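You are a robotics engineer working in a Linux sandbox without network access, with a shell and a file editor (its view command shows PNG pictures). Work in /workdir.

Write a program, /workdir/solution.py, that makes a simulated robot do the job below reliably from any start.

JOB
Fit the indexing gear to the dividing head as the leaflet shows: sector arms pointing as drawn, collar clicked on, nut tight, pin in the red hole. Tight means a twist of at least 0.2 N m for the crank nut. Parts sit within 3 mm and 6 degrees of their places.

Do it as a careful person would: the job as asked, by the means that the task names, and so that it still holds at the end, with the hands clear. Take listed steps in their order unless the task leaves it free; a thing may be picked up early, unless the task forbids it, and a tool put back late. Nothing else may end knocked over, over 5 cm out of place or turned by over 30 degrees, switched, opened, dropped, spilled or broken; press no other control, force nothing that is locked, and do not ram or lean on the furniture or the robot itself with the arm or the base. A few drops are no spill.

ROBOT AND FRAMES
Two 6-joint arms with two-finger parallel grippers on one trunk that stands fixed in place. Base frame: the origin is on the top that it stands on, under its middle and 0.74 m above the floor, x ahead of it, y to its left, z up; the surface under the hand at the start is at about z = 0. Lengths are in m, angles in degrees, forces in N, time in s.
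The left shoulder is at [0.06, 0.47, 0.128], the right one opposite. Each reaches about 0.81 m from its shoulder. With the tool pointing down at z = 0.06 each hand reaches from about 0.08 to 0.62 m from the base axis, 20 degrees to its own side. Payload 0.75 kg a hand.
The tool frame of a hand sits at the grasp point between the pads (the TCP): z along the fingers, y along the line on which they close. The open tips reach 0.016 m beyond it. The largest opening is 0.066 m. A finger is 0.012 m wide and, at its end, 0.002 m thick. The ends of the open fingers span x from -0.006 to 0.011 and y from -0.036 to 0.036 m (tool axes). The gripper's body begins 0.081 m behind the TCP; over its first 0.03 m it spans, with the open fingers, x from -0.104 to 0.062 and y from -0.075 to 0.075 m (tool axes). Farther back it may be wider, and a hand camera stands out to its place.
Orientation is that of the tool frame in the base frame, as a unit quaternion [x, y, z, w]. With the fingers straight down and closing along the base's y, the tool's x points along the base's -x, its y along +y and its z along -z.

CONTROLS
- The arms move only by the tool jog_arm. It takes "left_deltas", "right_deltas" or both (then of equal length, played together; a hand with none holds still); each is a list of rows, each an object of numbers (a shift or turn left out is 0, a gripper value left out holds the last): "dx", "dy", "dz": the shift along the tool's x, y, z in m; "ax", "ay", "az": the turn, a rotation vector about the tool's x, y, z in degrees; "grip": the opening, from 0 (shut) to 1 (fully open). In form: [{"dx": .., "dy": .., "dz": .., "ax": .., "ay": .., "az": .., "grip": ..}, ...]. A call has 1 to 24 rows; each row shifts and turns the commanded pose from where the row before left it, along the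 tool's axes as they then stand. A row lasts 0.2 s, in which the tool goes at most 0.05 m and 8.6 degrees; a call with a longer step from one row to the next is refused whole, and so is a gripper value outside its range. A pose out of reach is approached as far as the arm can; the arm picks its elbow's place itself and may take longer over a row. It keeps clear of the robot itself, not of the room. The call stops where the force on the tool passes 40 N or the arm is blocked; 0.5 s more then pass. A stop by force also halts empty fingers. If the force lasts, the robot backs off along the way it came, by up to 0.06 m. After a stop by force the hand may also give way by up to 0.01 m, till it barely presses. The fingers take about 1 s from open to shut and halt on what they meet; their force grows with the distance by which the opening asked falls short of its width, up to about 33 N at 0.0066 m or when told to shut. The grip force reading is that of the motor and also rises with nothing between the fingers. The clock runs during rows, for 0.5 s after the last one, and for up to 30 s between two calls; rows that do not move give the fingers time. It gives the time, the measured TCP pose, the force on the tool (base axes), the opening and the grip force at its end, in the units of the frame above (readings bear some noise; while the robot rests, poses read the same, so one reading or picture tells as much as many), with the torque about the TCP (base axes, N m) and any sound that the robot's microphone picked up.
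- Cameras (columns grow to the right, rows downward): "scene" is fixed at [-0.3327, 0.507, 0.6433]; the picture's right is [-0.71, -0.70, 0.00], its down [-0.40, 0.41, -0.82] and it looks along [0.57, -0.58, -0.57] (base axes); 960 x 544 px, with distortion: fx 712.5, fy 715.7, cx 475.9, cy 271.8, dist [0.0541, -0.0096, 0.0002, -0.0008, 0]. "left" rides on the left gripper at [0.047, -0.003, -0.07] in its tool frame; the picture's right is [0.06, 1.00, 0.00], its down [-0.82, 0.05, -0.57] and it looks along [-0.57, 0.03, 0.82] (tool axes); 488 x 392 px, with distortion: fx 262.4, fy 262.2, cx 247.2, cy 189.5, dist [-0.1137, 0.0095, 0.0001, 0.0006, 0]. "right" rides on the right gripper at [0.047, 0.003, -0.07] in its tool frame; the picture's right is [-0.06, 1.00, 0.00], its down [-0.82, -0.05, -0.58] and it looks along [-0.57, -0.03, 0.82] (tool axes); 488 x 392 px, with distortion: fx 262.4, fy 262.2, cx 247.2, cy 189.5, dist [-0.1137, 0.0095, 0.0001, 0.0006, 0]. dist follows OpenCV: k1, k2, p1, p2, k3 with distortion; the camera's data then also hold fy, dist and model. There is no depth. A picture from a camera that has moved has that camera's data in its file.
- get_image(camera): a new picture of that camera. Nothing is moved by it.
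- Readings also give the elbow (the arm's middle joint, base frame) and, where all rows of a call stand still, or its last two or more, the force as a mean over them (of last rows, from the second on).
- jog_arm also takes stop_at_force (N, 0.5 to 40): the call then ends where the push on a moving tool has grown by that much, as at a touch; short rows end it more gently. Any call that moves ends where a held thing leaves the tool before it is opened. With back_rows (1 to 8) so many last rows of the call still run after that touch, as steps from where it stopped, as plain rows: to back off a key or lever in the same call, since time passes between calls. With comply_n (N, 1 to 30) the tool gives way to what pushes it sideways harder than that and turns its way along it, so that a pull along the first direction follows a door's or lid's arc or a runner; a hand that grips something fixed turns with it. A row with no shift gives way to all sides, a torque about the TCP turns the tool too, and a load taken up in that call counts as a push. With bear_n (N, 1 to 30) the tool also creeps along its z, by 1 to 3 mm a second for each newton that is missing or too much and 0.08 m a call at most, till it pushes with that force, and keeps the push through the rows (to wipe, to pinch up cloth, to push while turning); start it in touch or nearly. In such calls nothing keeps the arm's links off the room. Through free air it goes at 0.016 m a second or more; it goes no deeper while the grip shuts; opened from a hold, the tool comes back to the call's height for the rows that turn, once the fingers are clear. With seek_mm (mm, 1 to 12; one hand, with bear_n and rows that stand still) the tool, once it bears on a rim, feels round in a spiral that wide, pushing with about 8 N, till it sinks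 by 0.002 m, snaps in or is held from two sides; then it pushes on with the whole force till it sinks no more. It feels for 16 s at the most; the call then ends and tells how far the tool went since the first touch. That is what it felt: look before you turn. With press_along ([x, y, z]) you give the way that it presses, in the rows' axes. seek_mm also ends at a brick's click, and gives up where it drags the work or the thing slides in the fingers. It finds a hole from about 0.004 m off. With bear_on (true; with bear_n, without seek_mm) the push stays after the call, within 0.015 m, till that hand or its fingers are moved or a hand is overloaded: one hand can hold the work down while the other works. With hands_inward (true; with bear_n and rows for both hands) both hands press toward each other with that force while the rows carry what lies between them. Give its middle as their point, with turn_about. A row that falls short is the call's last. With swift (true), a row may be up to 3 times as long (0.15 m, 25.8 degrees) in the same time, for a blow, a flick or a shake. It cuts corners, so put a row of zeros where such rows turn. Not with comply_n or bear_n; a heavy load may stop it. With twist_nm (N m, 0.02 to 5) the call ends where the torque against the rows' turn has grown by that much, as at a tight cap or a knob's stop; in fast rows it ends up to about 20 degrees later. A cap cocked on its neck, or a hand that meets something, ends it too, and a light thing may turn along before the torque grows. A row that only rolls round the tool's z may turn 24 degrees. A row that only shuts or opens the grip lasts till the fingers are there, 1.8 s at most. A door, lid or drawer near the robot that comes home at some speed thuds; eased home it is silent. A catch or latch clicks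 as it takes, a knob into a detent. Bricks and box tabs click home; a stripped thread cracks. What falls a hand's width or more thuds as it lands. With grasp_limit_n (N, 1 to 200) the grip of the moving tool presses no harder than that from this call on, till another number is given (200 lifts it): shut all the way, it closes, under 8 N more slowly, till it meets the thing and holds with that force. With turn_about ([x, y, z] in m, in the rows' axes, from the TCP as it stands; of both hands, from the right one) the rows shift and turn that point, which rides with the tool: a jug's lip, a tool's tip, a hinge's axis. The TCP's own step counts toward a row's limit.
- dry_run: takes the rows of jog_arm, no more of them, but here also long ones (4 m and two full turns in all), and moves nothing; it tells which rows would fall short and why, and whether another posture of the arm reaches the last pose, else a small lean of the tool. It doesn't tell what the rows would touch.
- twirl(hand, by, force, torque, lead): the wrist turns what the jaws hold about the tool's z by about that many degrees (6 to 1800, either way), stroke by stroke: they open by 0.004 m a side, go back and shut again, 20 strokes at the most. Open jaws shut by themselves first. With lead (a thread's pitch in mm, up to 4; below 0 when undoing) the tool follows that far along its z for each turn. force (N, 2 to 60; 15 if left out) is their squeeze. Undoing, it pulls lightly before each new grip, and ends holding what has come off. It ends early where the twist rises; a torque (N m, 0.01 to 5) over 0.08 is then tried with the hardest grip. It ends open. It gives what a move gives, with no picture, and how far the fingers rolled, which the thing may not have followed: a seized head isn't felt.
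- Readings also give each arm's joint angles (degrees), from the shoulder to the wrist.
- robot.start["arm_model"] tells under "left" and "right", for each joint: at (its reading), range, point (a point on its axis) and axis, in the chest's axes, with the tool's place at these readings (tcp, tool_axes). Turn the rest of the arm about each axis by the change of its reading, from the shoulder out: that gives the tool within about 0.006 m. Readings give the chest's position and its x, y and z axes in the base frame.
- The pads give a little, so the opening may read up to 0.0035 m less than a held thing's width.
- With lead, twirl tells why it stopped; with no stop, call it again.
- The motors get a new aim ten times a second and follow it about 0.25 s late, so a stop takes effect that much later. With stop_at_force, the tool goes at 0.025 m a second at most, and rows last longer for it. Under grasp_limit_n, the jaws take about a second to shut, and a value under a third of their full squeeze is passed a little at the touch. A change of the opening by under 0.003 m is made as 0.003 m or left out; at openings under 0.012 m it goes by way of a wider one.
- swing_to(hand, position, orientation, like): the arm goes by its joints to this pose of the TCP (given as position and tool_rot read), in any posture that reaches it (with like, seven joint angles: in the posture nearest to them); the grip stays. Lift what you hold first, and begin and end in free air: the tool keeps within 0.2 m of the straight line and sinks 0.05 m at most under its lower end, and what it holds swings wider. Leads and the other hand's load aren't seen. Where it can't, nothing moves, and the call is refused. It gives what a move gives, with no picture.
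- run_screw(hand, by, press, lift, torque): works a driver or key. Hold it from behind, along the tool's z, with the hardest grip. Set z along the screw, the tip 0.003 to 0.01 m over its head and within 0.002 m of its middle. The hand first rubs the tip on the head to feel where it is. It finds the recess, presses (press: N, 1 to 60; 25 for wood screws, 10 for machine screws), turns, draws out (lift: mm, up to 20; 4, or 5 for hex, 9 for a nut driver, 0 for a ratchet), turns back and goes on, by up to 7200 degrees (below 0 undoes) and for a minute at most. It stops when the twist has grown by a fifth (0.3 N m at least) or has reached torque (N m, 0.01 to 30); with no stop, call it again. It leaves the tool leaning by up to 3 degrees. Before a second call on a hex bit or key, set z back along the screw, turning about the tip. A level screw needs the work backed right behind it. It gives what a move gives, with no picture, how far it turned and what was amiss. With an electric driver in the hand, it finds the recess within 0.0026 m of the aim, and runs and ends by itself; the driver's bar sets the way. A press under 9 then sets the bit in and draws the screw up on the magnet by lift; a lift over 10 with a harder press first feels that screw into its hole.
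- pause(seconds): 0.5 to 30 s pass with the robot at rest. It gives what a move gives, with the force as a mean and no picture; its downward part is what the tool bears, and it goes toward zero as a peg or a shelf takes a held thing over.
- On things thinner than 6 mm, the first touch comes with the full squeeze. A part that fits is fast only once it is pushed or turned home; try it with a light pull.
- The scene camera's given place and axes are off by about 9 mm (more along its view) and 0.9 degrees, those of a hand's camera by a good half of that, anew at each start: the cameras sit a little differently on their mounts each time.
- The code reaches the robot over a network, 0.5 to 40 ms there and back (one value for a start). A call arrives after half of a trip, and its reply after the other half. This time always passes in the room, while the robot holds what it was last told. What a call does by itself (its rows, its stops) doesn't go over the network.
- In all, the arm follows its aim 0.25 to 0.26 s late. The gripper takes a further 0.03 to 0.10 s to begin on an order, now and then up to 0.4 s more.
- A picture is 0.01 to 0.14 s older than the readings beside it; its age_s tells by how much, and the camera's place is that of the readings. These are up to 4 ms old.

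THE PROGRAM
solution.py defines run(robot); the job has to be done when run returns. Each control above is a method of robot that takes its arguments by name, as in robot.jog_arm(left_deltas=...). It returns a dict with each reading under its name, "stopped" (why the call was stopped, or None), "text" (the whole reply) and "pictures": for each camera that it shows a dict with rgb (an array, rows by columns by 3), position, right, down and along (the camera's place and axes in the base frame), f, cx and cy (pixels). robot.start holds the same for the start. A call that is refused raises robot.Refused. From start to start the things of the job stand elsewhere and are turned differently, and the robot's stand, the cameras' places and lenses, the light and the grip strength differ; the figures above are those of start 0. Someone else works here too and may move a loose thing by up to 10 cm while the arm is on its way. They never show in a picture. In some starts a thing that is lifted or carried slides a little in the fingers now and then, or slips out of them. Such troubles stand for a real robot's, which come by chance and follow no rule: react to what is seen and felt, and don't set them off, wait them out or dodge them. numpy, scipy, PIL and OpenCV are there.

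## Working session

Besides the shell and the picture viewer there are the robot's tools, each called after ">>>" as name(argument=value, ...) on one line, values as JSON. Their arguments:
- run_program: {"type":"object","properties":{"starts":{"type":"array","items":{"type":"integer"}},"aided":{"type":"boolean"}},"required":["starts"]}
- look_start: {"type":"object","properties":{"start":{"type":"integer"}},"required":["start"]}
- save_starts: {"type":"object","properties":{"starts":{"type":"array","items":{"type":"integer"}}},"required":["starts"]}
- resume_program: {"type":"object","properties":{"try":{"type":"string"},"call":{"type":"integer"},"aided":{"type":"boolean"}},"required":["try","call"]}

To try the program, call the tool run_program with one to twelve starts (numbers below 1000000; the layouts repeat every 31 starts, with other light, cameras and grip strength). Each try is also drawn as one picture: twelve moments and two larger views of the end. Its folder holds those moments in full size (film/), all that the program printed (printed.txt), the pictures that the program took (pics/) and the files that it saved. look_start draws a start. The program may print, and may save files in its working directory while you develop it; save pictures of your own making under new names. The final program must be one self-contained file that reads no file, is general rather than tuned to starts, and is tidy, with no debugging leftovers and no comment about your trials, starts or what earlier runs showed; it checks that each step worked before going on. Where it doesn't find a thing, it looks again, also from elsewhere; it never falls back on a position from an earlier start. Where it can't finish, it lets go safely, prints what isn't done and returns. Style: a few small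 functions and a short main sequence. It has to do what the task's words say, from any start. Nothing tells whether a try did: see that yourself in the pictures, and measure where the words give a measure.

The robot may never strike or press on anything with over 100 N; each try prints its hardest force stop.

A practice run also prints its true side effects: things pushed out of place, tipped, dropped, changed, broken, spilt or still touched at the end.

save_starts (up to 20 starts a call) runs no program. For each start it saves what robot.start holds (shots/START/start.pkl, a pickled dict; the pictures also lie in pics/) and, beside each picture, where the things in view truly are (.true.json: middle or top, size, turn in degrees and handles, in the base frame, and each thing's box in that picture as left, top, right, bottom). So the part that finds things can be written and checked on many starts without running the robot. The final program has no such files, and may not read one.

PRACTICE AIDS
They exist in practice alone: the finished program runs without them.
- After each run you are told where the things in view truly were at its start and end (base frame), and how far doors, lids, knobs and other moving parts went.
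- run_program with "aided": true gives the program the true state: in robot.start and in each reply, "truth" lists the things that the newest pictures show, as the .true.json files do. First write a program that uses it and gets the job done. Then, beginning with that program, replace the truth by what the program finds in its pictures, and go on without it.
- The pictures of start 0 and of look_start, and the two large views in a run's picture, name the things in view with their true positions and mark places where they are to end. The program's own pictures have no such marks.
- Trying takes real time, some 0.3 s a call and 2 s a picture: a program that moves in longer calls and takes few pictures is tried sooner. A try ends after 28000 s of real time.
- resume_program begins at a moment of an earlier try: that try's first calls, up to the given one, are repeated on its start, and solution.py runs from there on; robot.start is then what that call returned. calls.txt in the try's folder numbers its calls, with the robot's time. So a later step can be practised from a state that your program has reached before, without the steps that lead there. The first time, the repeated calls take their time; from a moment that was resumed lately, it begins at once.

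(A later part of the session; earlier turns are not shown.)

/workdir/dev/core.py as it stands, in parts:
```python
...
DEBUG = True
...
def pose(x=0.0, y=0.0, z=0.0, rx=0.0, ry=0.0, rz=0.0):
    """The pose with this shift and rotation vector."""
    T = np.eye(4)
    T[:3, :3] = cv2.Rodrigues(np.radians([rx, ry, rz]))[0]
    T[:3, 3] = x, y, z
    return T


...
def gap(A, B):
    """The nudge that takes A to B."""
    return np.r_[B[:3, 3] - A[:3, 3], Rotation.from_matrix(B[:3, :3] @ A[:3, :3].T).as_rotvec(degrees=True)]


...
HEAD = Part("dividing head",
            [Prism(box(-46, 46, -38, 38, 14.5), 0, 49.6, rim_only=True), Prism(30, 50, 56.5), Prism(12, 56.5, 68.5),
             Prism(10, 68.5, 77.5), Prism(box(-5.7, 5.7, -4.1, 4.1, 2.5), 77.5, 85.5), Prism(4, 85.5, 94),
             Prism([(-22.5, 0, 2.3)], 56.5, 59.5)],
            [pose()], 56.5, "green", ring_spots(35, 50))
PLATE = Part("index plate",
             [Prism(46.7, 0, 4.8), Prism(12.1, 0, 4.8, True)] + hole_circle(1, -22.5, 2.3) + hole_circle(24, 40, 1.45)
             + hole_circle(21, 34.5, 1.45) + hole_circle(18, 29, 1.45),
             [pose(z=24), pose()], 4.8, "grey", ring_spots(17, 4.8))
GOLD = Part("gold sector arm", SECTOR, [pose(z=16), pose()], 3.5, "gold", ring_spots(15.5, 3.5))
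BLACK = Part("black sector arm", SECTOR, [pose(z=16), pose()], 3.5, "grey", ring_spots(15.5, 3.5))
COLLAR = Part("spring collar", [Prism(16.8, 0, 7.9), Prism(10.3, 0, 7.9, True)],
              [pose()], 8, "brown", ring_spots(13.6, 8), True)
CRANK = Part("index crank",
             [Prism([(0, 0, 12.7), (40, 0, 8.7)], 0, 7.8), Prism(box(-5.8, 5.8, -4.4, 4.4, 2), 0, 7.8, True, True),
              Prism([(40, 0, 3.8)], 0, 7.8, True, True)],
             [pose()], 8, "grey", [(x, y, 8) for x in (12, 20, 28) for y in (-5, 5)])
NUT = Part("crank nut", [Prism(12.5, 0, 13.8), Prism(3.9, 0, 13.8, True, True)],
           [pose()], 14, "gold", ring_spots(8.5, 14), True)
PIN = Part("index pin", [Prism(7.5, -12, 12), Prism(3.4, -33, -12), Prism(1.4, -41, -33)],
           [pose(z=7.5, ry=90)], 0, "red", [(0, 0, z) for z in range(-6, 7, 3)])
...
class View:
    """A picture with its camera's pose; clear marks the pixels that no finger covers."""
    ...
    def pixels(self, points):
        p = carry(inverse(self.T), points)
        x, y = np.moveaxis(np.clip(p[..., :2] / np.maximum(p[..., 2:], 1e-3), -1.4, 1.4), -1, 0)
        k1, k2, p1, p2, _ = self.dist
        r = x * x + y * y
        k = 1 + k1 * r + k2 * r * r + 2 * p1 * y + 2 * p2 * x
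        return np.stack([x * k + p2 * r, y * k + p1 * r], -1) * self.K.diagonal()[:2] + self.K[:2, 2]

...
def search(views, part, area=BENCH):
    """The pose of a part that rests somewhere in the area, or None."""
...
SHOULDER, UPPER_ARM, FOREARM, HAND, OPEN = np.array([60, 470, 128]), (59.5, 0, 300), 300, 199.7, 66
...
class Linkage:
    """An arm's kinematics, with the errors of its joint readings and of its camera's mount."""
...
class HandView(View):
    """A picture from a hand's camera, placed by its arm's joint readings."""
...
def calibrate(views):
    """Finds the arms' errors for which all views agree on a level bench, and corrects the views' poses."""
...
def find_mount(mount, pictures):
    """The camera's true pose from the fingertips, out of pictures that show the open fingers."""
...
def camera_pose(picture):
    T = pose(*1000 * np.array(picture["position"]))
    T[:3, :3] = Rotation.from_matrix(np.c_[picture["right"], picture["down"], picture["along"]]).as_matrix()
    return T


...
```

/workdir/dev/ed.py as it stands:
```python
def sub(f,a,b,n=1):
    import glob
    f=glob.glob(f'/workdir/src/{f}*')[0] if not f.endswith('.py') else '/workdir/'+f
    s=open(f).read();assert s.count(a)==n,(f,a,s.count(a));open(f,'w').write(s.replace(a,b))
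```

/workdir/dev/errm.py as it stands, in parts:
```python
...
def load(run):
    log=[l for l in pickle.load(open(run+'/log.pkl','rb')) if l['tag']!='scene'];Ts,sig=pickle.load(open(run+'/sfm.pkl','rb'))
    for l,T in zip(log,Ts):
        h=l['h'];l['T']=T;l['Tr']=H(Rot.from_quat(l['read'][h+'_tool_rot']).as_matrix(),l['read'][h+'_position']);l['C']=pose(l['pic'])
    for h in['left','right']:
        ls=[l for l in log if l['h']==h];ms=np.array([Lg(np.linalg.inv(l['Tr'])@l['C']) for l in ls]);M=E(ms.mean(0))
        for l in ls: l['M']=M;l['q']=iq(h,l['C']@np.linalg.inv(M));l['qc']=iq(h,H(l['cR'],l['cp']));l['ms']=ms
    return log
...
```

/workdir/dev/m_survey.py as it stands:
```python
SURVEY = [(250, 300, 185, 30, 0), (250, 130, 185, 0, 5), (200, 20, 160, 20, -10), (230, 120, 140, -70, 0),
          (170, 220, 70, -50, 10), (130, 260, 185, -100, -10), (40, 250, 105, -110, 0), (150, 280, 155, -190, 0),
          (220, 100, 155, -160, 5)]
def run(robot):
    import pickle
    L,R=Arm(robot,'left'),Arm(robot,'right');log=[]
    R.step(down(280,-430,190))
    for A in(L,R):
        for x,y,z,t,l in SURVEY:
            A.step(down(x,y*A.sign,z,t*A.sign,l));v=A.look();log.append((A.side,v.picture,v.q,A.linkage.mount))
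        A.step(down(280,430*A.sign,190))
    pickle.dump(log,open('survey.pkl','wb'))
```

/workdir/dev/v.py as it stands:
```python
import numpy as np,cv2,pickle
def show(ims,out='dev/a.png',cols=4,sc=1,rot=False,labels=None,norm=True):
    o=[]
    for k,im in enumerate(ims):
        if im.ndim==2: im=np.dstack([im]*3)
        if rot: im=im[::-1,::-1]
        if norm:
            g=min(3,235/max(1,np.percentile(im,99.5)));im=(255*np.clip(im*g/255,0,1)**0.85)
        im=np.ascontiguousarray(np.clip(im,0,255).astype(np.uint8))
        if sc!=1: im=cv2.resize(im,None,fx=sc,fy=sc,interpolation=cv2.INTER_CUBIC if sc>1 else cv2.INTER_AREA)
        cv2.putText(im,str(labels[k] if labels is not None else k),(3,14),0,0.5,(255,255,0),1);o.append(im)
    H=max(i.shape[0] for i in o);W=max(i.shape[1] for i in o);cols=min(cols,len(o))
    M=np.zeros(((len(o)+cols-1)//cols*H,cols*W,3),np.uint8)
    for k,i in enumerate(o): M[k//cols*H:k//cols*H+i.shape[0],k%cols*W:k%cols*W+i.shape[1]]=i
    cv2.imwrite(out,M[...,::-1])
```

>>> run_program(starts=[0,1,2,3,5,9,13,17,18,21,24,28], aided=true)

```text
start 0: the program ran to its end; ended at 49 s after 39 calls; force stops 0; side effects: none; picture: runs/012_start0/film.png
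truly, at the start (base frame, m): index plate middle [0.275, 0.201, 0.027], turned -17.0 degrees; gold sector arm middle [0.323, -0.137, 0.022], turned -106.0 degrees; black sector arm middle [0.301, -0.214, 0.022], turned -106.0 degrees; index crank middle [0.345, 0.005, 0.004], turned 87.0 degrees; index pin middle [0.107, -0.005, 0.008], turned -148.0 degrees; spring collar middle [0.175, 0.25, 0.004], turned 20.0 degrees; crank nut middle [0.08, 0.123, 0.007], turned -113.0 degrees; arm rest middle [0.313, -0.172, 0.008], turned -106.0 degrees; disc rest middle [0.275, 0.201, 0.012], turned -52.0 degrees; leaflet middle [0.522, 0.043, 0.133], turned -88.0 degrees; pin block middle [0.11, -0.3, 0.015], turned -90.0 degrees
truly, at the end (base frame, m): index plate middle [0.275, 0.201, 0.027], turned -17.0 degrees; gold sector arm middle [0.323, -0.137, 0.022], turned -106.0 degrees; black sector arm middle [0.301, -0.214, 0.022], turned -106.0 degrees; index crank middle [0.345, 0.005, 0.004], turned 87.0 degrees; index pin middle [0.107, -0.005, 0.008], turned -148.0 degrees; spring collar middle [0.175, 0.25, 0.004], turned 20.0 degrees; crank nut middle [0.08, 0.123, 0.007], turned -113.0 degrees; pin block middle [0.11, -0.3, 0.015], turned -90.0 degrees; disc rest middle [0.275, 0.201, 0.012], turned -52.0 degrees; arm rest middle [0.313, -0.172, 0.008], turned -106.0 degrees

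start 1: the program ran to its end; ended at 50 s after 39 calls; force stops 0; side effects: none; picture: runs/012_start1/film.png
truly, at the start (base frame, m): index plate middle [0.209, 0.21, 0.027], turned -93.0 degrees; gold sector arm middle [0.283, -0.129, 0.022], turned -91.0 degrees; black sector arm middle [0.282, -0.209, 0.022], turned -91.0 degrees; index crank middle [0.203, -0.369, 0.004], turned -28.0 degrees; index pin middle [0.304, -0.029, 0.008], turned -44.0 degrees; spring collar middle [0.23, 0.32, 0.004], turned -86.0 degrees; crank nut middle [0.275, 0.04, 0.007], turned -145.0 degrees; leaflet middle [0.467, 0.041, 0.133], turned -88.0 degrees; arm rest middle [0.282, -0.166, 0.008], turned -91.0 degrees; disc rest middle [0.209, 0.21, 0.012], turned -128.0 degrees; pin block middle [0.11, -0.3, 0.015], turned -90.0 degrees
truly, at the end (base frame, m): index plate middle [0.209, 0.21, 0.027], turned -93.0 degrees; gold sector arm middle [0.283, -0.129, 0.022], turned -91.0 degrees; black sector arm middle [0.282, -0.209, 0.022], turned -91.0 degrees; index crank middle [0.203, -0.369, 0.004], turned -28.0 degrees; index pin middle [0.304, -0.029, 0.008], turned -44.0 degrees; spring collar middle [0.23, 0.32, 0.004], turned -86.0 degrees; crank nut middle [0.275, 0.04, 0.007], turned -145.0 degrees; pin block middle [0.11, -0.3, 0.015], turned -90.0 degrees; disc rest middle [0.209, 0.21, 0.012], turned -128.0 degrees; arm rest middle [0.282, -0.166, 0.008], turned -91.0 degrees; leaflet middle [0.467, 0.041, 0.133], turned -88.0 degrees

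start 2: the program ran to its end; ended at 50 s after 39 calls; force stops 0; side effects: none; picture: runs/012_start2/film.png
truly, at the start (base frame, m): index plate middle [0.232, 0.265, 0.027], turned -37.0 degrees; gold sector arm middle [0.234, -0.213, 0.022], turned -100.0 degrees; black sector arm middle [0.221, -0.291, 0.022], turned -100.0 degrees; index crank middle [0.312, -0.211, 0.004], turned 44.0 degrees; index pin middle [0.175, -0.124, 0.008], turned -12.0 degrees; spring collar middle [0.262, 0.158, 0.004], turned 105.0 degrees; crank nut middle [0.176, 0.118, 0.007], turned 48.0 degrees; leaflet middle [0.477, -0.011, 0.133], turned -96.0 degrees; arm rest middle [0.228, -0.248, 0.008], turned -100.0 degrees; disc rest middle [0.232, 0.265, 0.012], turned -72.0 degrees; pin block middle [0.11, -0.3, 0.015], turned -90.0 degrees
truly, at the end (base frame, m): index plate middle [0.232, 0.265, 0.027], turned -37.0 degrees; gold sector arm middle [0.234, -0.213, 0.022], turned -100.0 degrees; black sector arm middle [0.221, -0.291, 0.022], turned -100.0 degrees; index crank middle [0.312, -0.211, 0.004], turned 44.0 degrees; index pin middle [0.175, -0.124, 0.008], turned -12.0 degrees; spring collar middle [0.262, 0.158, 0.004], turned 105.0 degrees; crank nut middle [0.176, 0.118, 0.007], turned 48.0 degrees; disc rest middle [0.232, 0.265, 0.012], turned -72.0 degrees; arm rest middle [0.228, -0.248, 0.008], turned -100.0 degrees; pin block middle [0.11, -0.3, 0.015], turned -90.0 degrees

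start 3: the program ran to its end; ended at 50 s after 39 calls; force stops 0; side effects: none; picture: runs/012_start3/film.png
truly, at the start (base frame, m): index plate middle [0.236, 0.185, 0.027], turned -71.0 degrees; gold sector arm middle [0.268, -0.123, 0.022], turned -57.0 degrees; black sector arm middle [0.311, -0.191, 0.022], turned -57.0 degrees; index crank middle [0.292, -0.002, 0.004], turned -163.0 degrees; index pin middle [0.274, -0.35, 0.008], turned -40.0 degrees; spring collar middle [0.228, 0.351, 0.004], turned -49.0 degrees; crank nut middle [0.159, 0.298, 0.007], turned -55.0 degrees; leaflet middle [0.469, -0.098, 0.133], turned -93.0 degrees; arm rest middle [0.287, -0.154, 0.008], turned -57.0 degrees; disc rest middle [0.236, 0.185, 0.012], turned -106.0 degrees; pin block middle [0.11, -0.3, 0.015], turned -90.0 degrees
truly, at the end (base frame, m): index plate middle [0.236, 0.185, 0.027], turned -71.0 degrees; gold sector arm middle [0.268, -0.123, 0.022], turned -57.0 degrees; black sector arm middle [0.311, -0.191, 0.022], turned -57.0 degrees; index crank middle [0.292, -0.002, 0.004], turned -163.0 degrees; index pin middle [0.274, -0.35, 0.008], turned -40.0 degrees; spring collar middle [0.228, 0.351, 0.004], turned -49.0 degrees; crank nut middle [0.159, 0.298, 0.007], turned -55.0 degrees; pin block middle [0.11, -0.3, 0.015], turned -90.0 degrees; disc rest middle [0.236, 0.185, 0.012], turned -106.0 degrees; arm rest middle [0.287, -0.154, 0.008], turned -57.0 degrees; leaflet middle [0.469, -0.098, 0.133], turned -93.0 degrees

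start 5: the program ran to its end; ended at 49 s after 39 calls; force stops 0; side effects: none; picture: runs/012_start5/film.png
truly, at the start (base frame, m): index plate middle [0.292, 0.233, 0.027], turned -68.0 degrees; gold sector arm middle [0.308, -0.167, 0.022], turned -123.0 degrees; black sector arm middle [0.264, -0.234, 0.022], turned -123.0 degrees; index crank middle [0.199, 0.139, 0.004], turned -108.0 degrees; index pin middle [0.001, -0.29, 0.008], turned 164.0 degrees; spring collar middle [0.052, 0.191, 0.004], turned -13.0 degrees; crank nut middle [0.136, 0.308, 0.007], turned 136.0 degrees; disc rest middle [0.292, 0.233, 0.012], turned -103.0 degrees; leaflet middle [0.471, -0.006, 0.133], turned -90.0 degrees; arm rest middle [0.288, -0.198, 0.008], turned -123.0 degrees; pin block middle [0.11, -0.3, 0.015], turned -90.0 degrees
truly, at the end (base frame, m): index plate middle [0.292, 0.233, 0.027], turned -68.0 degrees; gold sector arm middle [0.308, -0.167, 0.022], turned -123.0 degrees; black sector arm middle [0.264, -0.234, 0.022], turned -123.0 degrees; index crank middle [0.199, 0.139, 0.004], turned -108.0 degrees; index pin middle [0.001, -0.29, 0.008], turned 164.0 degrees; spring collar middle [0.052, 0.191, 0.004], turned -13.0 degrees; crank nut middle [0.136, 0.308, 0.007], turned 136.0 degrees; disc rest middle [0.292, 0.233, 0.012], turned -103.0 degrees; pin block middle [0.11, -0.3, 0.015], turned -90.0 degrees; arm rest middle [0.288, -0.198, 0.008], turned -123.0 degrees

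start 9: the program ran to its end; ended at 49 s after 39 calls; force stops 0; side effects: none; picture: runs/012_start9/film.png
truly, at the start (base frame, m): index plate middle [0.212, 0.176, 0.027], turned -24.0 degrees; gold sector arm middle [0.322, -0.207, 0.022], turned -115.0 degrees; black sector arm middle [0.288, -0.28, 0.022], turned -115.0 degrees; index crank middle [0.118, -0.178, 0.004], turned 20.0 degrees; index pin middle [0.083, -0.106, 0.008], turned 101.0 degrees; spring collar middle [0.118, 0.187, 0.004], turned 87.0 degrees; crank nut middle [0.057, 0.09, 0.007], turned 48.0 degrees; leaflet middle [0.406, 0.098, 0.133], turned -90.0 degrees; arm rest middle [0.306, -0.24, 0.008], turned -115.0 degrees; disc rest middle [0.212, 0.176, 0.012], turned -59.0 degrees; pin block middle [0.11, -0.3, 0.015], turned -90.0 degrees
truly, at the end (base frame, m): index plate middle [0.212, 0.176, 0.027], turned -24.0 degrees; gold sector arm middle [0.322, -0.207, 0.022], turned -115.0 degrees; black sector arm middle [0.288, -0.28, 0.022], turned -115.0 degrees; index crank middle [0.118, -0.178, 0.004], turned 20.0 degrees; index pin middle [0.083, -0.106, 0.008], turned 101.0 degrees; spring collar middle [0.118, 0.187, 0.004], turned 87.0 degrees; crank nut middle [0.057, 0.09, 0.007], turned 48.0 degrees; arm rest middle [0.306, -0.24, 0.008], turned -115.0 degrees; pin block middle [0.11, -0.3, 0.015], turned -90.0 degrees; disc rest middle [0.212, 0.176, 0.012], turned -59.0 degrees; leaflet middle [0.406, 0.098, 0.133], turned -90.0 degrees

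start 13: the program ran to its end; ended at 50 s after 39 calls; force stops 0; side effects: none; picture: runs/012_start13/film.png
truly, at the start (base frame, m): index plate middle [0.293, 0.197, 0.027], turned -50.0 degrees; gold sector arm middle [0.345, -0.172, 0.022], turned -88.0 degrees; black sector arm middle [0.348, -0.252, 0.022], turned -88.0 degrees; index crank middle [0.29, 0.095, 0.004], turned 160.0 degrees; index pin middle [0.037, -0.121, 0.008], turned 107.0 degrees; spring collar middle [0.098, -0.054, 0.004], turned -89.0 degrees; crank nut middle [0.179, 0.164, 0.007], turned -133.0 degrees; leaflet middle [0.491, -0.027, 0.133], turned -89.0 degrees; disc rest middle [0.293, 0.197, 0.012], turned -85.0 degrees; arm rest middle [0.346, -0.209, 0.008], turned -88.0 degrees; pin block middle [0.11, -0.3, 0.015], turned -90.0 degrees
truly, at the end (base frame, m): index plate middle [0.293, 0.197, 0.027], turned -50.0 degrees; gold sector arm middle [0.345, -0.172, 0.022], turned -88.0 degrees; black sector arm middle [0.348, -0.252, 0.022], turned -88.0 degrees; index crank middle [0.29, 0.095, 0.004], turned 160.0 degrees; index pin middle [0.037, -0.121, 0.008], turned 107.0 degrees; spring collar middle [0.098, -0.054, 0.004], turned -89.0 degrees; crank nut middle [0.179, 0.164, 0.007], turned -133.0 degrees; pin block middle [0.11, -0.3, 0.015], turned -90.0 degrees; disc rest middle [0.293, 0.197, 0.012], turned -85.0 degrees; arm rest middle [0.346, -0.209, 0.008], turned -88.0 degrees

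start 17: the program crashed; ended at 15 s after 14 calls; force stops 0; side effects: none; picture: runs/012_start17/film.png
truly, at the start (base frame, m): index plate middle [0.207, 0.205, 0.027], turned -34.0 degrees; gold sector arm middle [0.238, -0.224, 0.022], turned -103.0 degrees; black sector arm middle [0.22, -0.302, 0.022], turned -103.0 degrees; index pin middle [0.073, -0.178, 0.017], turned 85.0 degrees; spring collar middle [0.285, 0.088, 0.004], turned -94.0 degrees; crank nut middle [0.027, 0.241, 0.007], turned -146.0 degrees; leaflet middle [0.503, -0.005, 0.133], turned -83.0 degrees; disc rest middle [0.207, 0.205, 0.012], turned -69.0 degrees; arm rest middle [0.229, -0.259, 0.008], turned -103.0 degrees; pin block middle [0.11, -0.3, 0.015], turned -90.0 degrees
truly, at the end (base frame, m): index plate middle [0.207, 0.205, 0.027], turned -34.0 degrees; gold sector arm middle [0.238, -0.224, 0.022], turned -103.0 degrees; black sector arm middle [0.22, -0.302, 0.022], turned -103.0 degrees; index crank middle [0.063, -0.168, 0.004], turned -81.0 degrees; index pin middle [0.073, -0.178, 0.017], turned 85.0 degrees; spring collar middle [0.285, 0.088, 0.004], turned -94.0 degrees; crank nut middle [0.027, 0.241, 0.007], turned -146.0 degrees; disc rest middle [0.207, 0.205, 0.012], turned -69.0 degrees; arm rest middle [0.229, -0.259, 0.008], turned -103.0 degrees; pin block middle [0.11, -0.3, 0.015], turned -90.0 degrees
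Traceback (most recent call last):
  File "solution.py", line 601, in run
    A.step(down(x,y*A.sign,z,t*A.sign,l));v=A.look();log.append((A.side,v.picture,v.q,A.linkage.mount))
    ~~~~~~^^^^^^^^^^^^^^^^^^^^^^^^^^^^^^^
  File "solution.py", line 571, in step
    raise Trouble(f"the {self.side} arm was stopped on its way")
<run_path>.Trouble: the left arm was stopped on its way

start 18: the program crashed; ended at 15 s after 12 calls; force stops 0; side effects: none; picture: runs/012_start18/film.png
truly, at the start (base frame, m): index plate middle [0.189, 0.238, 0.027], turned -58.0 degrees; gold sector arm middle [0.275, -0.211, 0.022], turned -110.0 degrees; black sector arm middle [0.248, -0.286, 0.022], turned -110.0 degrees; index crank middle [0.168, -0.162, 0.004], turned -125.0 degrees; index pin middle [0.271, -0.04, 0.008], turned 179.0 degrees; spring collar middle [0.006, -0.159, 0.004], turned 27.0 degrees; crank nut middle [0.058, 0.232, 0.007], turned -56.0 degrees; leaflet middle [0.383, 0.106, 0.133], turned -93.0 degrees; disc rest middle [0.189, 0.238, 0.012], turned -93.0 degrees; arm rest middle [0.263, -0.245, 0.008], turned -110.0 degrees; pin block middle [0.11, -0.3, 0.015], turned -90.0 degrees
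truly, at the end (base frame, m): index plate middle [0.189, 0.238, 0.027], turned -58.0 degrees; gold sector arm middle [0.275, -0.211, 0.022], turned -110.0 degrees; black sector arm middle [0.248, -0.286, 0.022], turned -110.0 degrees; index crank middle [0.168, -0.162, 0.004], turned -125.0 degrees; index pin middle [0.271, -0.04, 0.008], turned 179.0 degrees; spring collar middle [0.006, -0.159, 0.004], turned 27.0 degrees; crank nut middle [0.058, 0.232, 0.007], turned -56.0 degrees; disc rest middle [0.189, 0.238, 0.012], turned -93.0 degrees; arm rest middle [0.263, -0.245, 0.008], turned -110.0 degrees; pin block middle [0.11, -0.3, 0.015], turned -90.0 degrees; leaflet middle [0.383, 0.106, 0.133], turned -93.0 degrees
Traceback (most recent call last):
  File "solution.py", line 601, in run
    A.step(down(x,y*A.sign,z,t*A.sign,l));v=A.look();log.append((A.side,v.picture,v.q,A.linkage.mount))
    ~~~~~~^^^^^^^^^^^^^^^^^^^^^^^^^^^^^^^
  File "solution.py", line 571, in step
    raise Trouble(f"the {self.side} arm was stopped on its way")
<run_path>.Trouble: the left arm was stopped on its way

start 21: the program crashed; ended at 36 s after 31 calls; force stops 0; side effects: none; picture: runs/012_start21/film.png
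truly, at the start (base frame, m): index plate middle [0.191, -0.183, 0.027], turned 163.0 degrees; gold sector arm middle [0.04, 0.205, 0.022], turned 86.0 degrees; black sector arm middle [0.046, 0.285, 0.022], turned 86.0 degrees; index crank middle [0.121, 0.168, 0.004], turned 133.0 degrees; index pin middle [0.315, 0.323, 0.008], turned -97.0 degrees; spring collar middle [0.288, 0.124, 0.004], turned -119.0 degrees; crank nut middle [0.309, 0.035, 0.007], turned 30.0 degrees; pin block middle [0.24, 0.35, 0.015], turned 90.0 degrees; arm rest middle [0.043, 0.241, 0.008], turned 86.0 degrees; disc rest middle [0.191, -0.183, 0.012], turned 128.0 degrees
truly, at the end (base frame, m): index plate middle [0.191, -0.183, 0.027], turned 163.0 degrees; gold sector arm middle [0.04, 0.205, 0.022], turned 86.0 degrees; black sector arm middle [0.046, 0.285, 0.022], turned 86.0 degrees; index crank middle [0.121, 0.168, 0.004], turned 133.0 degrees; index pin middle [0.315, 0.323, 0.008], turned -97.0 degrees; spring collar middle [0.288, 0.124, 0.004], turned -119.0 degrees; crank nut middle [0.309, 0.035, 0.007], turned 30.0 degrees; disc rest middle [0.191, -0.183, 0.012], turned 128.0 degrees; pin block middle [0.24, 0.35, 0.015], turned 90.0 degrees; arm rest middle [0.043, 0.241, 0.008], turned 86.0 degrees
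Traceback (most recent call last):
  File "solution.py", line 601, in run
    A.step(down(x,y*A.sign,z,t*A.sign,l));v=A.look();log.append((A.side,v.picture,v.q,A.linkage.mount))
    ~~~~~~^^^^^^^^^^^^^^^^^^^^^^^^^^^^^^^
  File "solution.py", line 571, in step
    raise Trouble(f"the {self.side} arm was stopped on its way")
<run_path>.Trouble: the right arm was stopped on its way

start 24: the program crashed; ended at 15 s after 12 calls; force stops 0; side effects: none; picture: runs/012_start24/film.png
truly, at the start (base frame, m): index plate middle [0.275, 0.133, 0.027], turned -77.0 degrees; gold sector arm middle [0.348, -0.211, 0.022], turned -85.0 degrees; black sector arm middle [0.354, -0.29, 0.022], turned -85.0 degrees; index crank middle [0.102, -0.094, 0.004], turned 172.0 degrees; index pin middle [0.22, -0.213, 0.008], turned -144.0 degrees; spring collar middle [0.352, -0.006, 0.004], turned 1.0 degrees; crank nut middle [0.145, 0.133, 0.007], turned -169.0 degrees; arm rest middle [0.351, -0.247, 0.008], turned -85.0 degrees; disc rest middle [0.275, 0.133, 0.012], turned -112.0 degrees; leaflet middle [0.511, -0.04, 0.133], turned -93.0 degrees; pin block middle [0.11, -0.3, 0.015], turned -90.0 degrees
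truly, at the end (base frame, m): index plate middle [0.275, 0.133, 0.027], turned -77.0 degrees; gold sector arm middle [0.348, -0.211, 0.022], turned -85.0 degrees; black sector arm middle [0.354, -0.29, 0.022], turned -85.0 degrees; index crank middle [0.102, -0.094, 0.004], turned 172.0 degrees; index pin middle [0.22, -0.213, 0.008], turned -144.0 degrees; spring collar middle [0.352, -0.006, 0.004], turned 1.0 degrees; crank nut middle [0.145, 0.133, 0.007], turned -169.0 degrees; disc rest middle [0.275, 0.133, 0.012], turned -112.0 degrees; arm rest middle [0.351, -0.247, 0.008], turned -85.0 degrees; pin block middle [0.11, -0.3, 0.015], turned -90.0 degrees
Traceback (most recent call last):
  File "solution.py", line 601, in run
    A.step(down(x,y*A.sign,z,t*A.sign,l));v=A.look();log.append((A.side,v.picture,v.q,A.linkage.mount))
    ~~~~~~^^^^^^^^^^^^^^^^^^^^^^^^^^^^^^^
  File "solution.py", line 571, in step
    raise Trouble(f"the {self.side} arm was stopped on its way")
<run_path>.Trouble: the left arm was stopped on its way

start 28: the program crashed; ended at 14 s after 12 calls; force stops 0; side effects: none; picture: runs/012_start28/film.png
truly, at the start (base frame, m): index plate middle [0.165, 0.21, 0.027], turned -41.0 degrees; gold sector arm middle [0.183, -0.121, 0.022], turned -86.0 degrees; black sector arm middle [0.188, -0.201, 0.022], turned -86.0 degrees; index crank middle [0.048, -0.165, 0.004], turned 21.0 degrees; index pin middle [0.042, -0.099, 0.008], turned 129.0 degrees; spring collar middle [0.289, 0.295, 0.004], turned 78.0 degrees; crank nut middle [0.053, 0.307, 0.007], turned -36.0 degrees; disc rest middle [0.165, 0.21, 0.012], turned -76.0 degrees; leaflet middle [0.419, 0.023, 0.133], turned -91.0 degrees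; pin block middle [0.06, -0.3, 0.015], turned -90.0 degrees
truly, at the end (base frame, m): index plate middle [0.165, 0.21, 0.027], turned -41.0 degrees; gold sector arm middle [0.183, -0.121, 0.022], turned -86.0 degrees; black sector arm middle [0.188, -0.201, 0.022], turned -86.0 degrees; index crank middle [0.048, -0.165, 0.004], turned 21.0 degrees; index pin middle [0.042, -0.099, 0.008], turned 129.0 degrees; spring collar middle [0.289, 0.295, 0.004], turned 78.0 degrees; crank nut middle [0.053, 0.307, 0.007], turned -36.0 degrees; disc rest middle [0.165, 0.21, 0.012], turned -76.0 degrees; pin block middle [0.06, -0.3, 0.015], turned -90.0 degrees; arm rest middle [0.185, -0.158, 0.008], turned -86.0 degrees; leaflet middle [0.419, 0.023, 0.133], turned -91.0 degrees
Traceback (most recent call last):
  File "solution.py", line 601, in run
    A.step(down(x,y*A.sign,z,t*A.sign,l));v=A.look();log.append((A.side,v.picture,v.q,A.linkage.mount))
    ~~~~~~^^^^^^^^^^^^^^^^^^^^^^^^^^^^^^^
  File "solution.py", line 571, in step
    raise Trouble(f"the {self.side} arm was stopped on its way")
<run_path>.Trouble: the left arm was stopped on its way
```

```bash
cd /workdir && ./py -c "
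from ed import sub
sub('50','''            if reply[\"stopped\"]:
''','''            if reply[\"stopped\"]:
                if DEBUG: print('  stop', reply['stopped'], np.round(self.q), np.round(self.aim), extra(reply))
''')"
cat > dev/prelude.py <<'E'
np.set_printoptions(linewidth=200,suppress=True,precision=1)
def extra(reply):
    return ' | '.join(l for l in reply['text'].split('\n') if not l.startswith(('left_','right_','chest','time_s','left joints','right joints')))
E
cat > dev/build.sh <<'E'
cd /workdir; cat src/[0-8]*.py dev/prelude.py > dev/core.py
if [ -n "$1" ]; then cat dev/core.py "$@" > solution.py; fi
E
sh dev/build.sh dev/m_survey.py
```

```text
(no output)
```

>>> run_program(starts=[28], aided=true)

```text
start 28: the program crashed; ended at 14 s after 12 calls; force stops 0; side effects: none; picture: runs/013_start28/film.png
truly, at the start (base frame, m): index plate middle [0.165, 0.21, 0.027], turned -41.0 degrees; gold sector arm middle [0.183, -0.121, 0.022], turned -86.0 degrees; black sector arm middle [0.188, -0.201, 0.022], turned -86.0 degrees; index crank middle [0.048, -0.165, 0.004], turned 21.0 degrees; index pin middle [0.042, -0.099, 0.008], turned 129.0 degrees; spring collar middle [0.289, 0.295, 0.004], turned 78.0 degrees; crank nut middle [0.053, 0.307, 0.007], turned -36.0 degrees; disc rest middle [0.165, 0.21, 0.012], turned -76.0 degrees; leaflet middle [0.419, 0.023, 0.133], turned -91.0 degrees; pin block middle [0.06, -0.3, 0.015], turned -90.0 degrees
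truly, at the end (base frame, m): index plate middle [0.165, 0.21, 0.027], turned -41.0 degrees; gold sector arm middle [0.183, -0.121, 0.022], turned -86.0 degrees; black sector arm middle [0.188, -0.201, 0.022], turned -86.0 degrees; index crank middle [0.048, -0.165, 0.004], turned 21.0 degrees; index pin middle [0.042, -0.099, 0.008], turned 129.0 degrees; spring collar middle [0.289, 0.295, 0.004], turned 78.0 degrees; crank nut middle [0.053, 0.307, 0.007], turned -36.0 degrees; disc rest middle [0.165, 0.21, 0.012], turned -76.0 degrees; pin block middle [0.06, -0.3, 0.015], turned -90.0 degrees; arm rest middle [0.185, -0.158, 0.008], turned -86.0 degrees; leaflet middle [0.419, 0.023, 0.133], turned -91.0 degrees
  stop stopped in row 9 (left hand): the arm was blocked (upper arm on something outside); the commanded pose is now the measured one [-67. -32. 126.  -6.  78.  32.] [-67. -33. 125.  -6.  79.  34.] the left upper arm leant on something, up to 66 N | hardest press of base, trunk or arm so far: 65 N | stops so far: 1 | stopped in row 9 (left hand): the arm was blocked (upper arm on something outside); the commanded pose is now the measured one
Traceback (most recent call last):
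  File "solution.py", line 605, in run
    A.step(down(x,y*A.sign,z,t*A.sign,l));v=A.look();log.append((A.side,v.picture,v.q,A.linkage.mount))
    ~~~~~~^^^^^^^^^^^^^^^^^^^^^^^^^^^^^^^
  File "solution.py", line 572, in step
    raise Trouble(f"the {self.side} arm was stopped on its way")
<run_path>.Trouble: the left arm was stopped on its way
```

View /workdir/runs/013_start28/film.png

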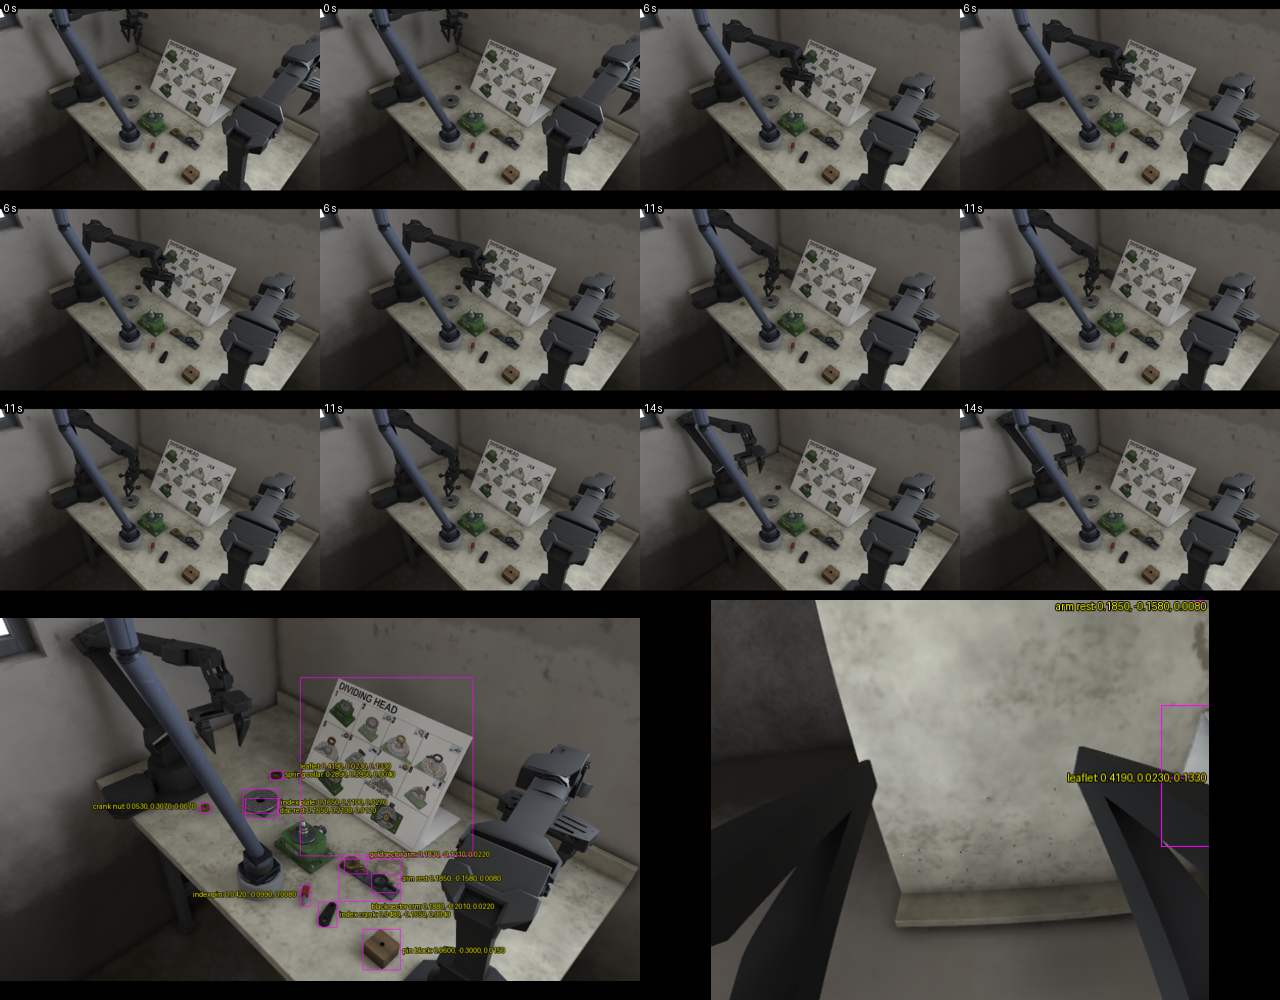

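```bash
cd /workdir && ls runs/013_start28 runs/013_start28/film; tail -3 runs/012_start17/calls.txt runs/012_start21/calls.txt 2>/dev/null || for s in 17 21 18; do tail -n 3 runs/012_start$s/calls.txt; done
```

```text
runs/013_start28:
calls.txt
film
film.png
pics
printed.txt
solution.py

runs/013_start28/film:
00_0s.png
01_0s.png
02_6s.png
03_6s.png
04_6s.png
05_6s.png
06_11s.png
07_11s.png
08_11s.png
09_11s.png
10_14s.png
11_14s.png
12 14.8 s jog_arm
13 14.8 s get_image
14 15.4 s jog_arm
29 34.3 s jog_arm
30 34.3 s get_image
31 36.2 s jog_arm
10 12.5 s jog_arm
11 12.6 s get_image
12 15.2 s jog_arm
```

```bash
cd /workdir && cat > dev/wall.py <<'E'
import pickle,numpy as np
from core import *
from v import show
ims=[]
for s in (17,18,21,24,28,3):
    st=pickle.load(open(f'shots/{s}/start.pkl','rb'))
    for cam in(['scene','right'] if s==21 else ['scene']):
        c=st['pictures'][cam]
        v=View(c,camera_pose(c));im=np.uint8(255*(v.rgb/255)**0.6)
        for y in(550,600,650,-550,-600,-650):
            P=np.c_[np.arange(-100,500,20),np.full(30,y),np.zeros(30)]
            for p in v.pixels(P):cv2.circle(im,tuple(np.int32(p).tolist()),1,(0,255,255),-1)
        ims.append(im)
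show(ims[:6],cols=2,norm=False)
E
./py dev/wall.py
```

```text
(no output)
```

View /workdir/dev/a.png

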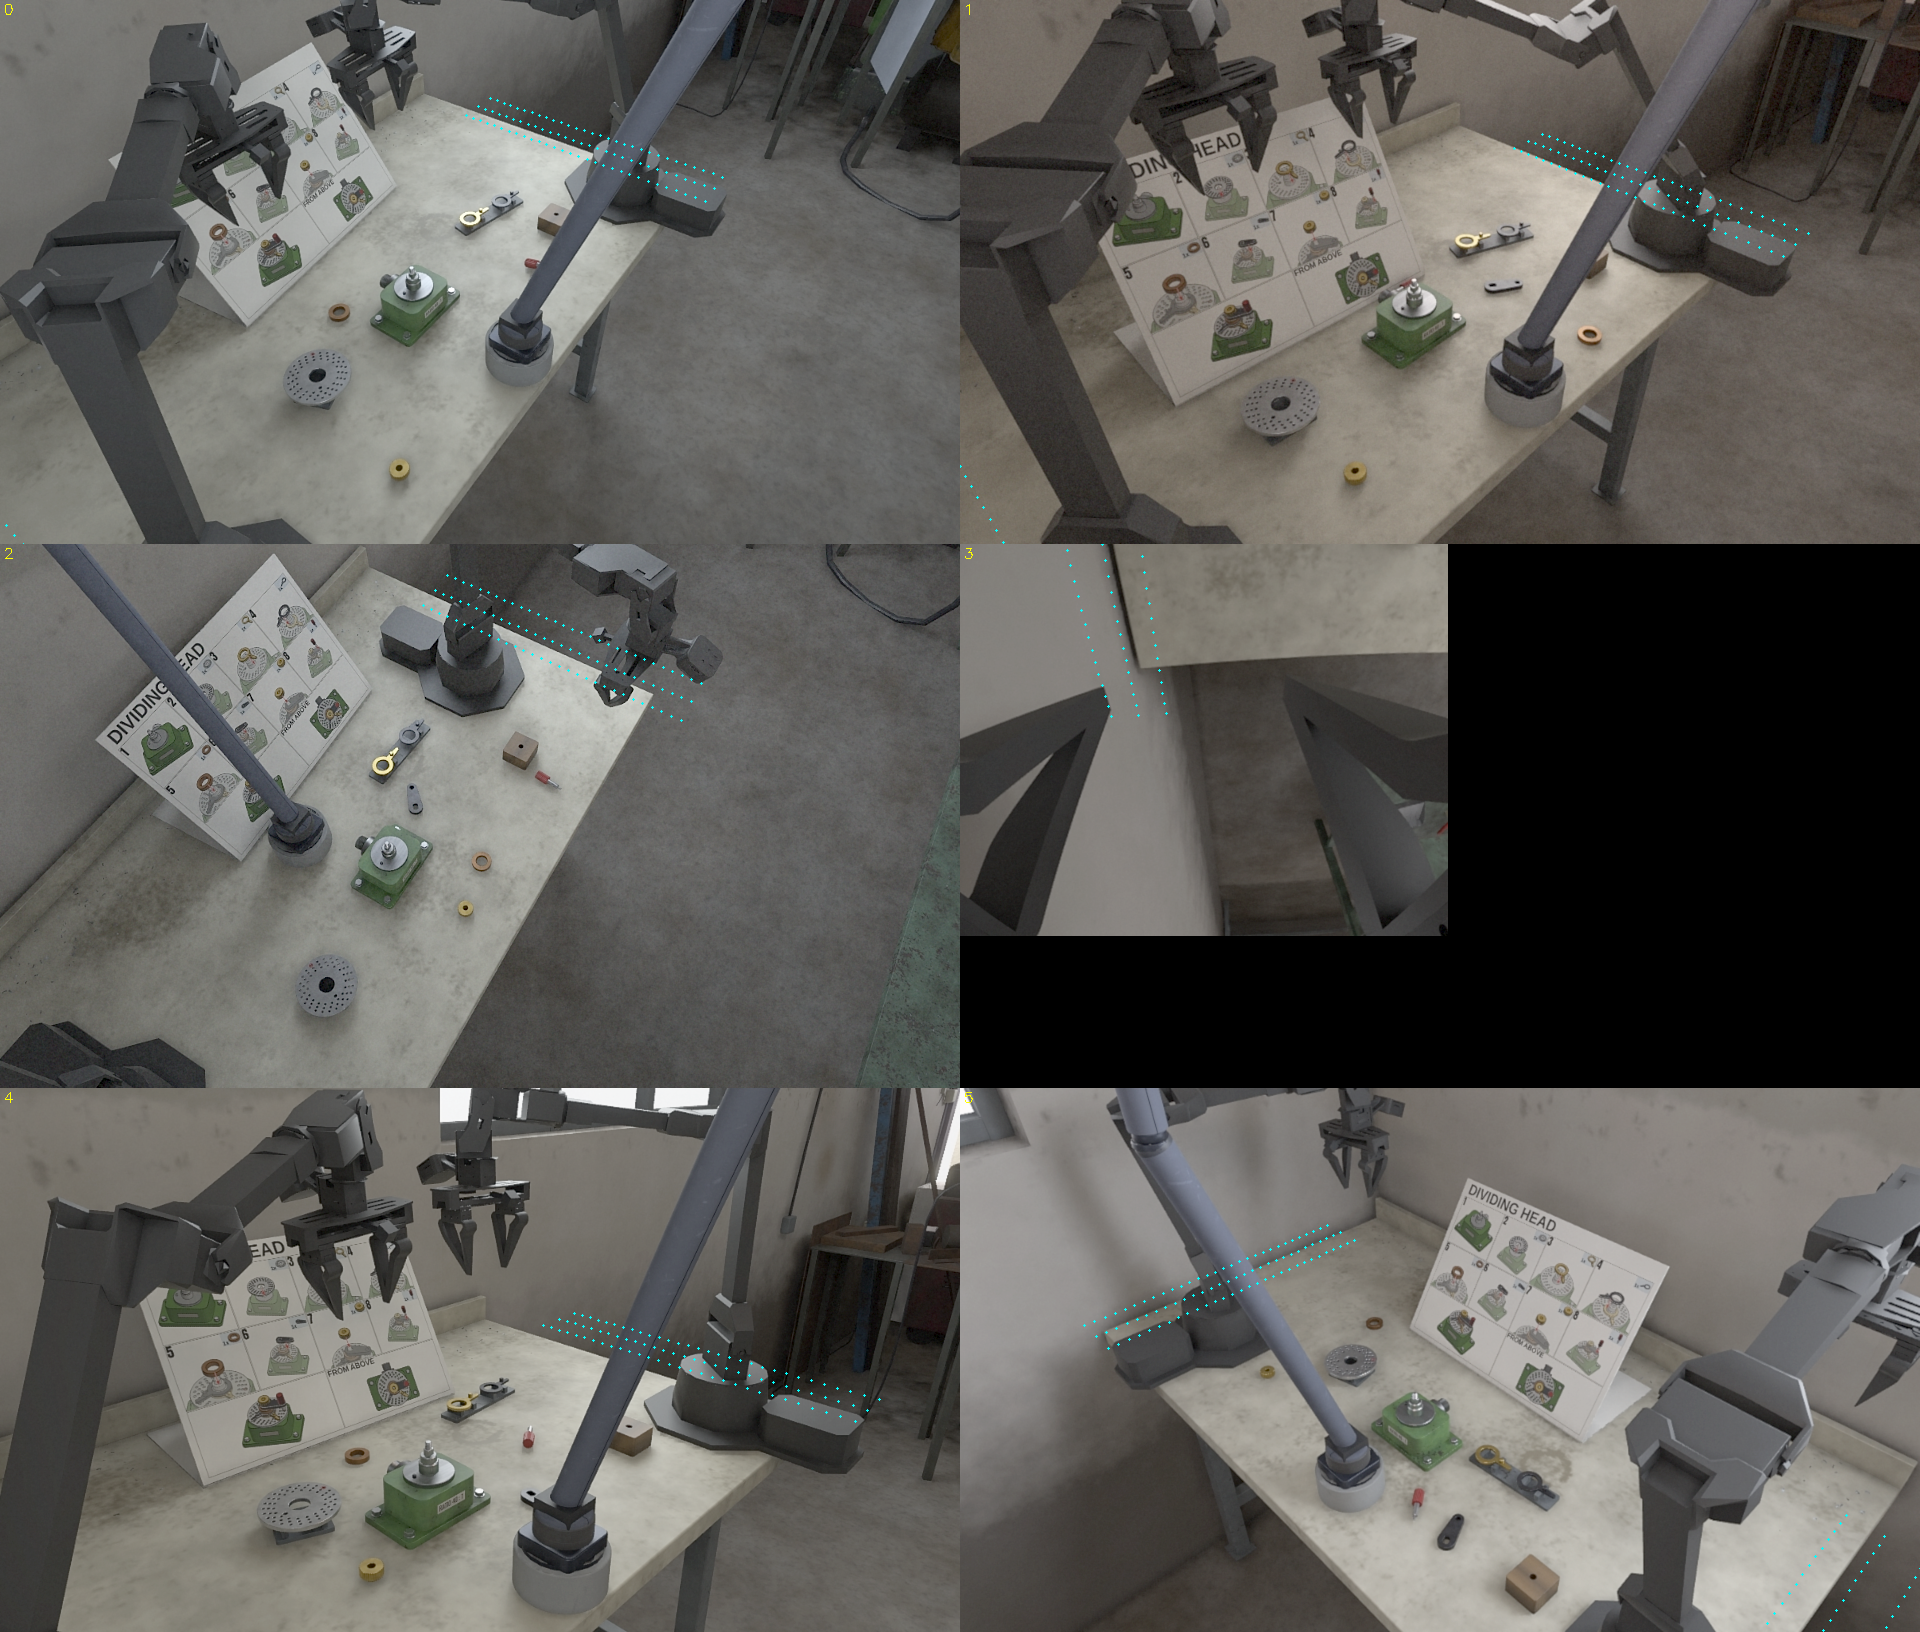

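```bash
cd /workdir && cat > dev/tr.py <<'E'
import json,pickle,glob,numpy as np
from core import *
OFF={'gold sector arm':-13.5,'black sector arm':-13.5,'index crank':-18}
def truth(s):
    T={}
    for c in ['scene','left','right']:
        for t in json.load(open(f'/workdir/shots/{s%31}/pics/000_{c}.true.json'))['things']: T[t['name']]=t
    if s%31==17: T['index crank']=dict(centre=[.063,-.168,.004],yaw=-81,foot_top_z=[0,0])
    o={}
    for n,t in T.items():
        P=pose(t['centre'][0]*1e3,t['centre'][1]*1e3,t['foot_top_z'][0]*1e3,rz=t['yaw'])@pose(OFF.get(n,0))
        if n=='index pin':P=P@pose(y=-14.5,rz=-90)@pose(z=7.5,ry=90)
        if n=='leaflet':P=P@pose(y=-96.5,rz=90)
        o[n]=P
    return o
def survey(f,cal=True):
    log=pickle.load(open(f,'rb'));V=[]
    for h,sg in(('left',1),('right',-1)):
        ls=[l for l in log if l[0]==h];L=Linkage(SHOULDER*(1,sg,1),find_mount(ls[0][3],[l[1] for l in ls]))
        V+=[HandView(l[1],L,l[2],66) for l in ls]
    if cal:calibrate(V)
    return V
E
cat > dev/t.py <<'E'
import sys,time,core
from tr import *
for f in sys.argv[1:]:
    s=int(f.split('start')[1].split('/')[0]);core.DEBUG=False;t=time.time();V=survey(f);tr=truth(s);print(s,round(time.time()-t),end=' ')
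    for p in(HEAD,PLATE,GOLD,BLACK,COLLAR,CRANK,NUT,PIN):
        T=search(V,p)
        print(p.name.split()[-1][:3],None if T is None else np.round(gap(tr.get(p.name,pose()),T)[[0,1,2,5]]).astype(int),end=' ')
    print(round(time.time()-t))
E
./py dev/t.py runs/012_*/survey.pkl
```

```text
0 9 hea [190  12   0 -90] pla [-1  2 -1  1] arm [1 3 0 1] arm [1 3 0 0] col [ -2   1   0 -22] cra [-1  2  0  0] nut [ -1   1   0 112] pin [-1  0  0  0] 26
1 8 hea [188  10   0 -90] pla [-1  0  0 -1] arm [-3  0  1  0] arm [-4  0  0  0] col [-1  0  0 85] cra [-3  1  0 -1] nut [ -2  -1   0 144] pin [-2  0  0  0] 25
13 8 hea [183  10   0 -90] pla [-6 -1  0  0] arm [-7 -1  0  1] arm [-7 -1  0  0] col [-7  0  0 88] cra [-7 -1  0 -1] nut [ -7   1   0 131] pin [-7  0  0  0] 24
2 9 hea [195   8   0 -90] pla [ 5 -1  1  0] arm [ 5 -1  1  0] arm [ 4 -2  0  0] col [   6   -1    0 -106] cra [ 4 -2  0  0] nut [  5  -1   0 -50] pin [ 5 -2  0 -1] 26
3 8 hea [197  15   0 -90] pla [5 6 0 0] arm [8 6 0 0] arm [9 7 0 0] col [ 3  6  0 48] cra [7 7 0 0] nut [ 5  5  0 55] pin [10  5  0  0] 24
5 7 hea [190   9   0 -90] pla [ 2 -1  1  0] arm [ 0 -2  1  0] arm [ 0 -2  0  0] col [ 1  1  0 11] cra [ 2 -1  0 -1] nut [   1    1    0 -135] pin [-2 -1  0 -1] 24
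9 8 hea [186  10   0 -90] pla [-4  0  0  0] arm [-2  0  0  0] arm [-3  1  0  0] col [ -5   0   0 -89] cra [-2  0  0  0] nut [ -4  -1   0 -49] pin [-3  0  0  1] 25
```

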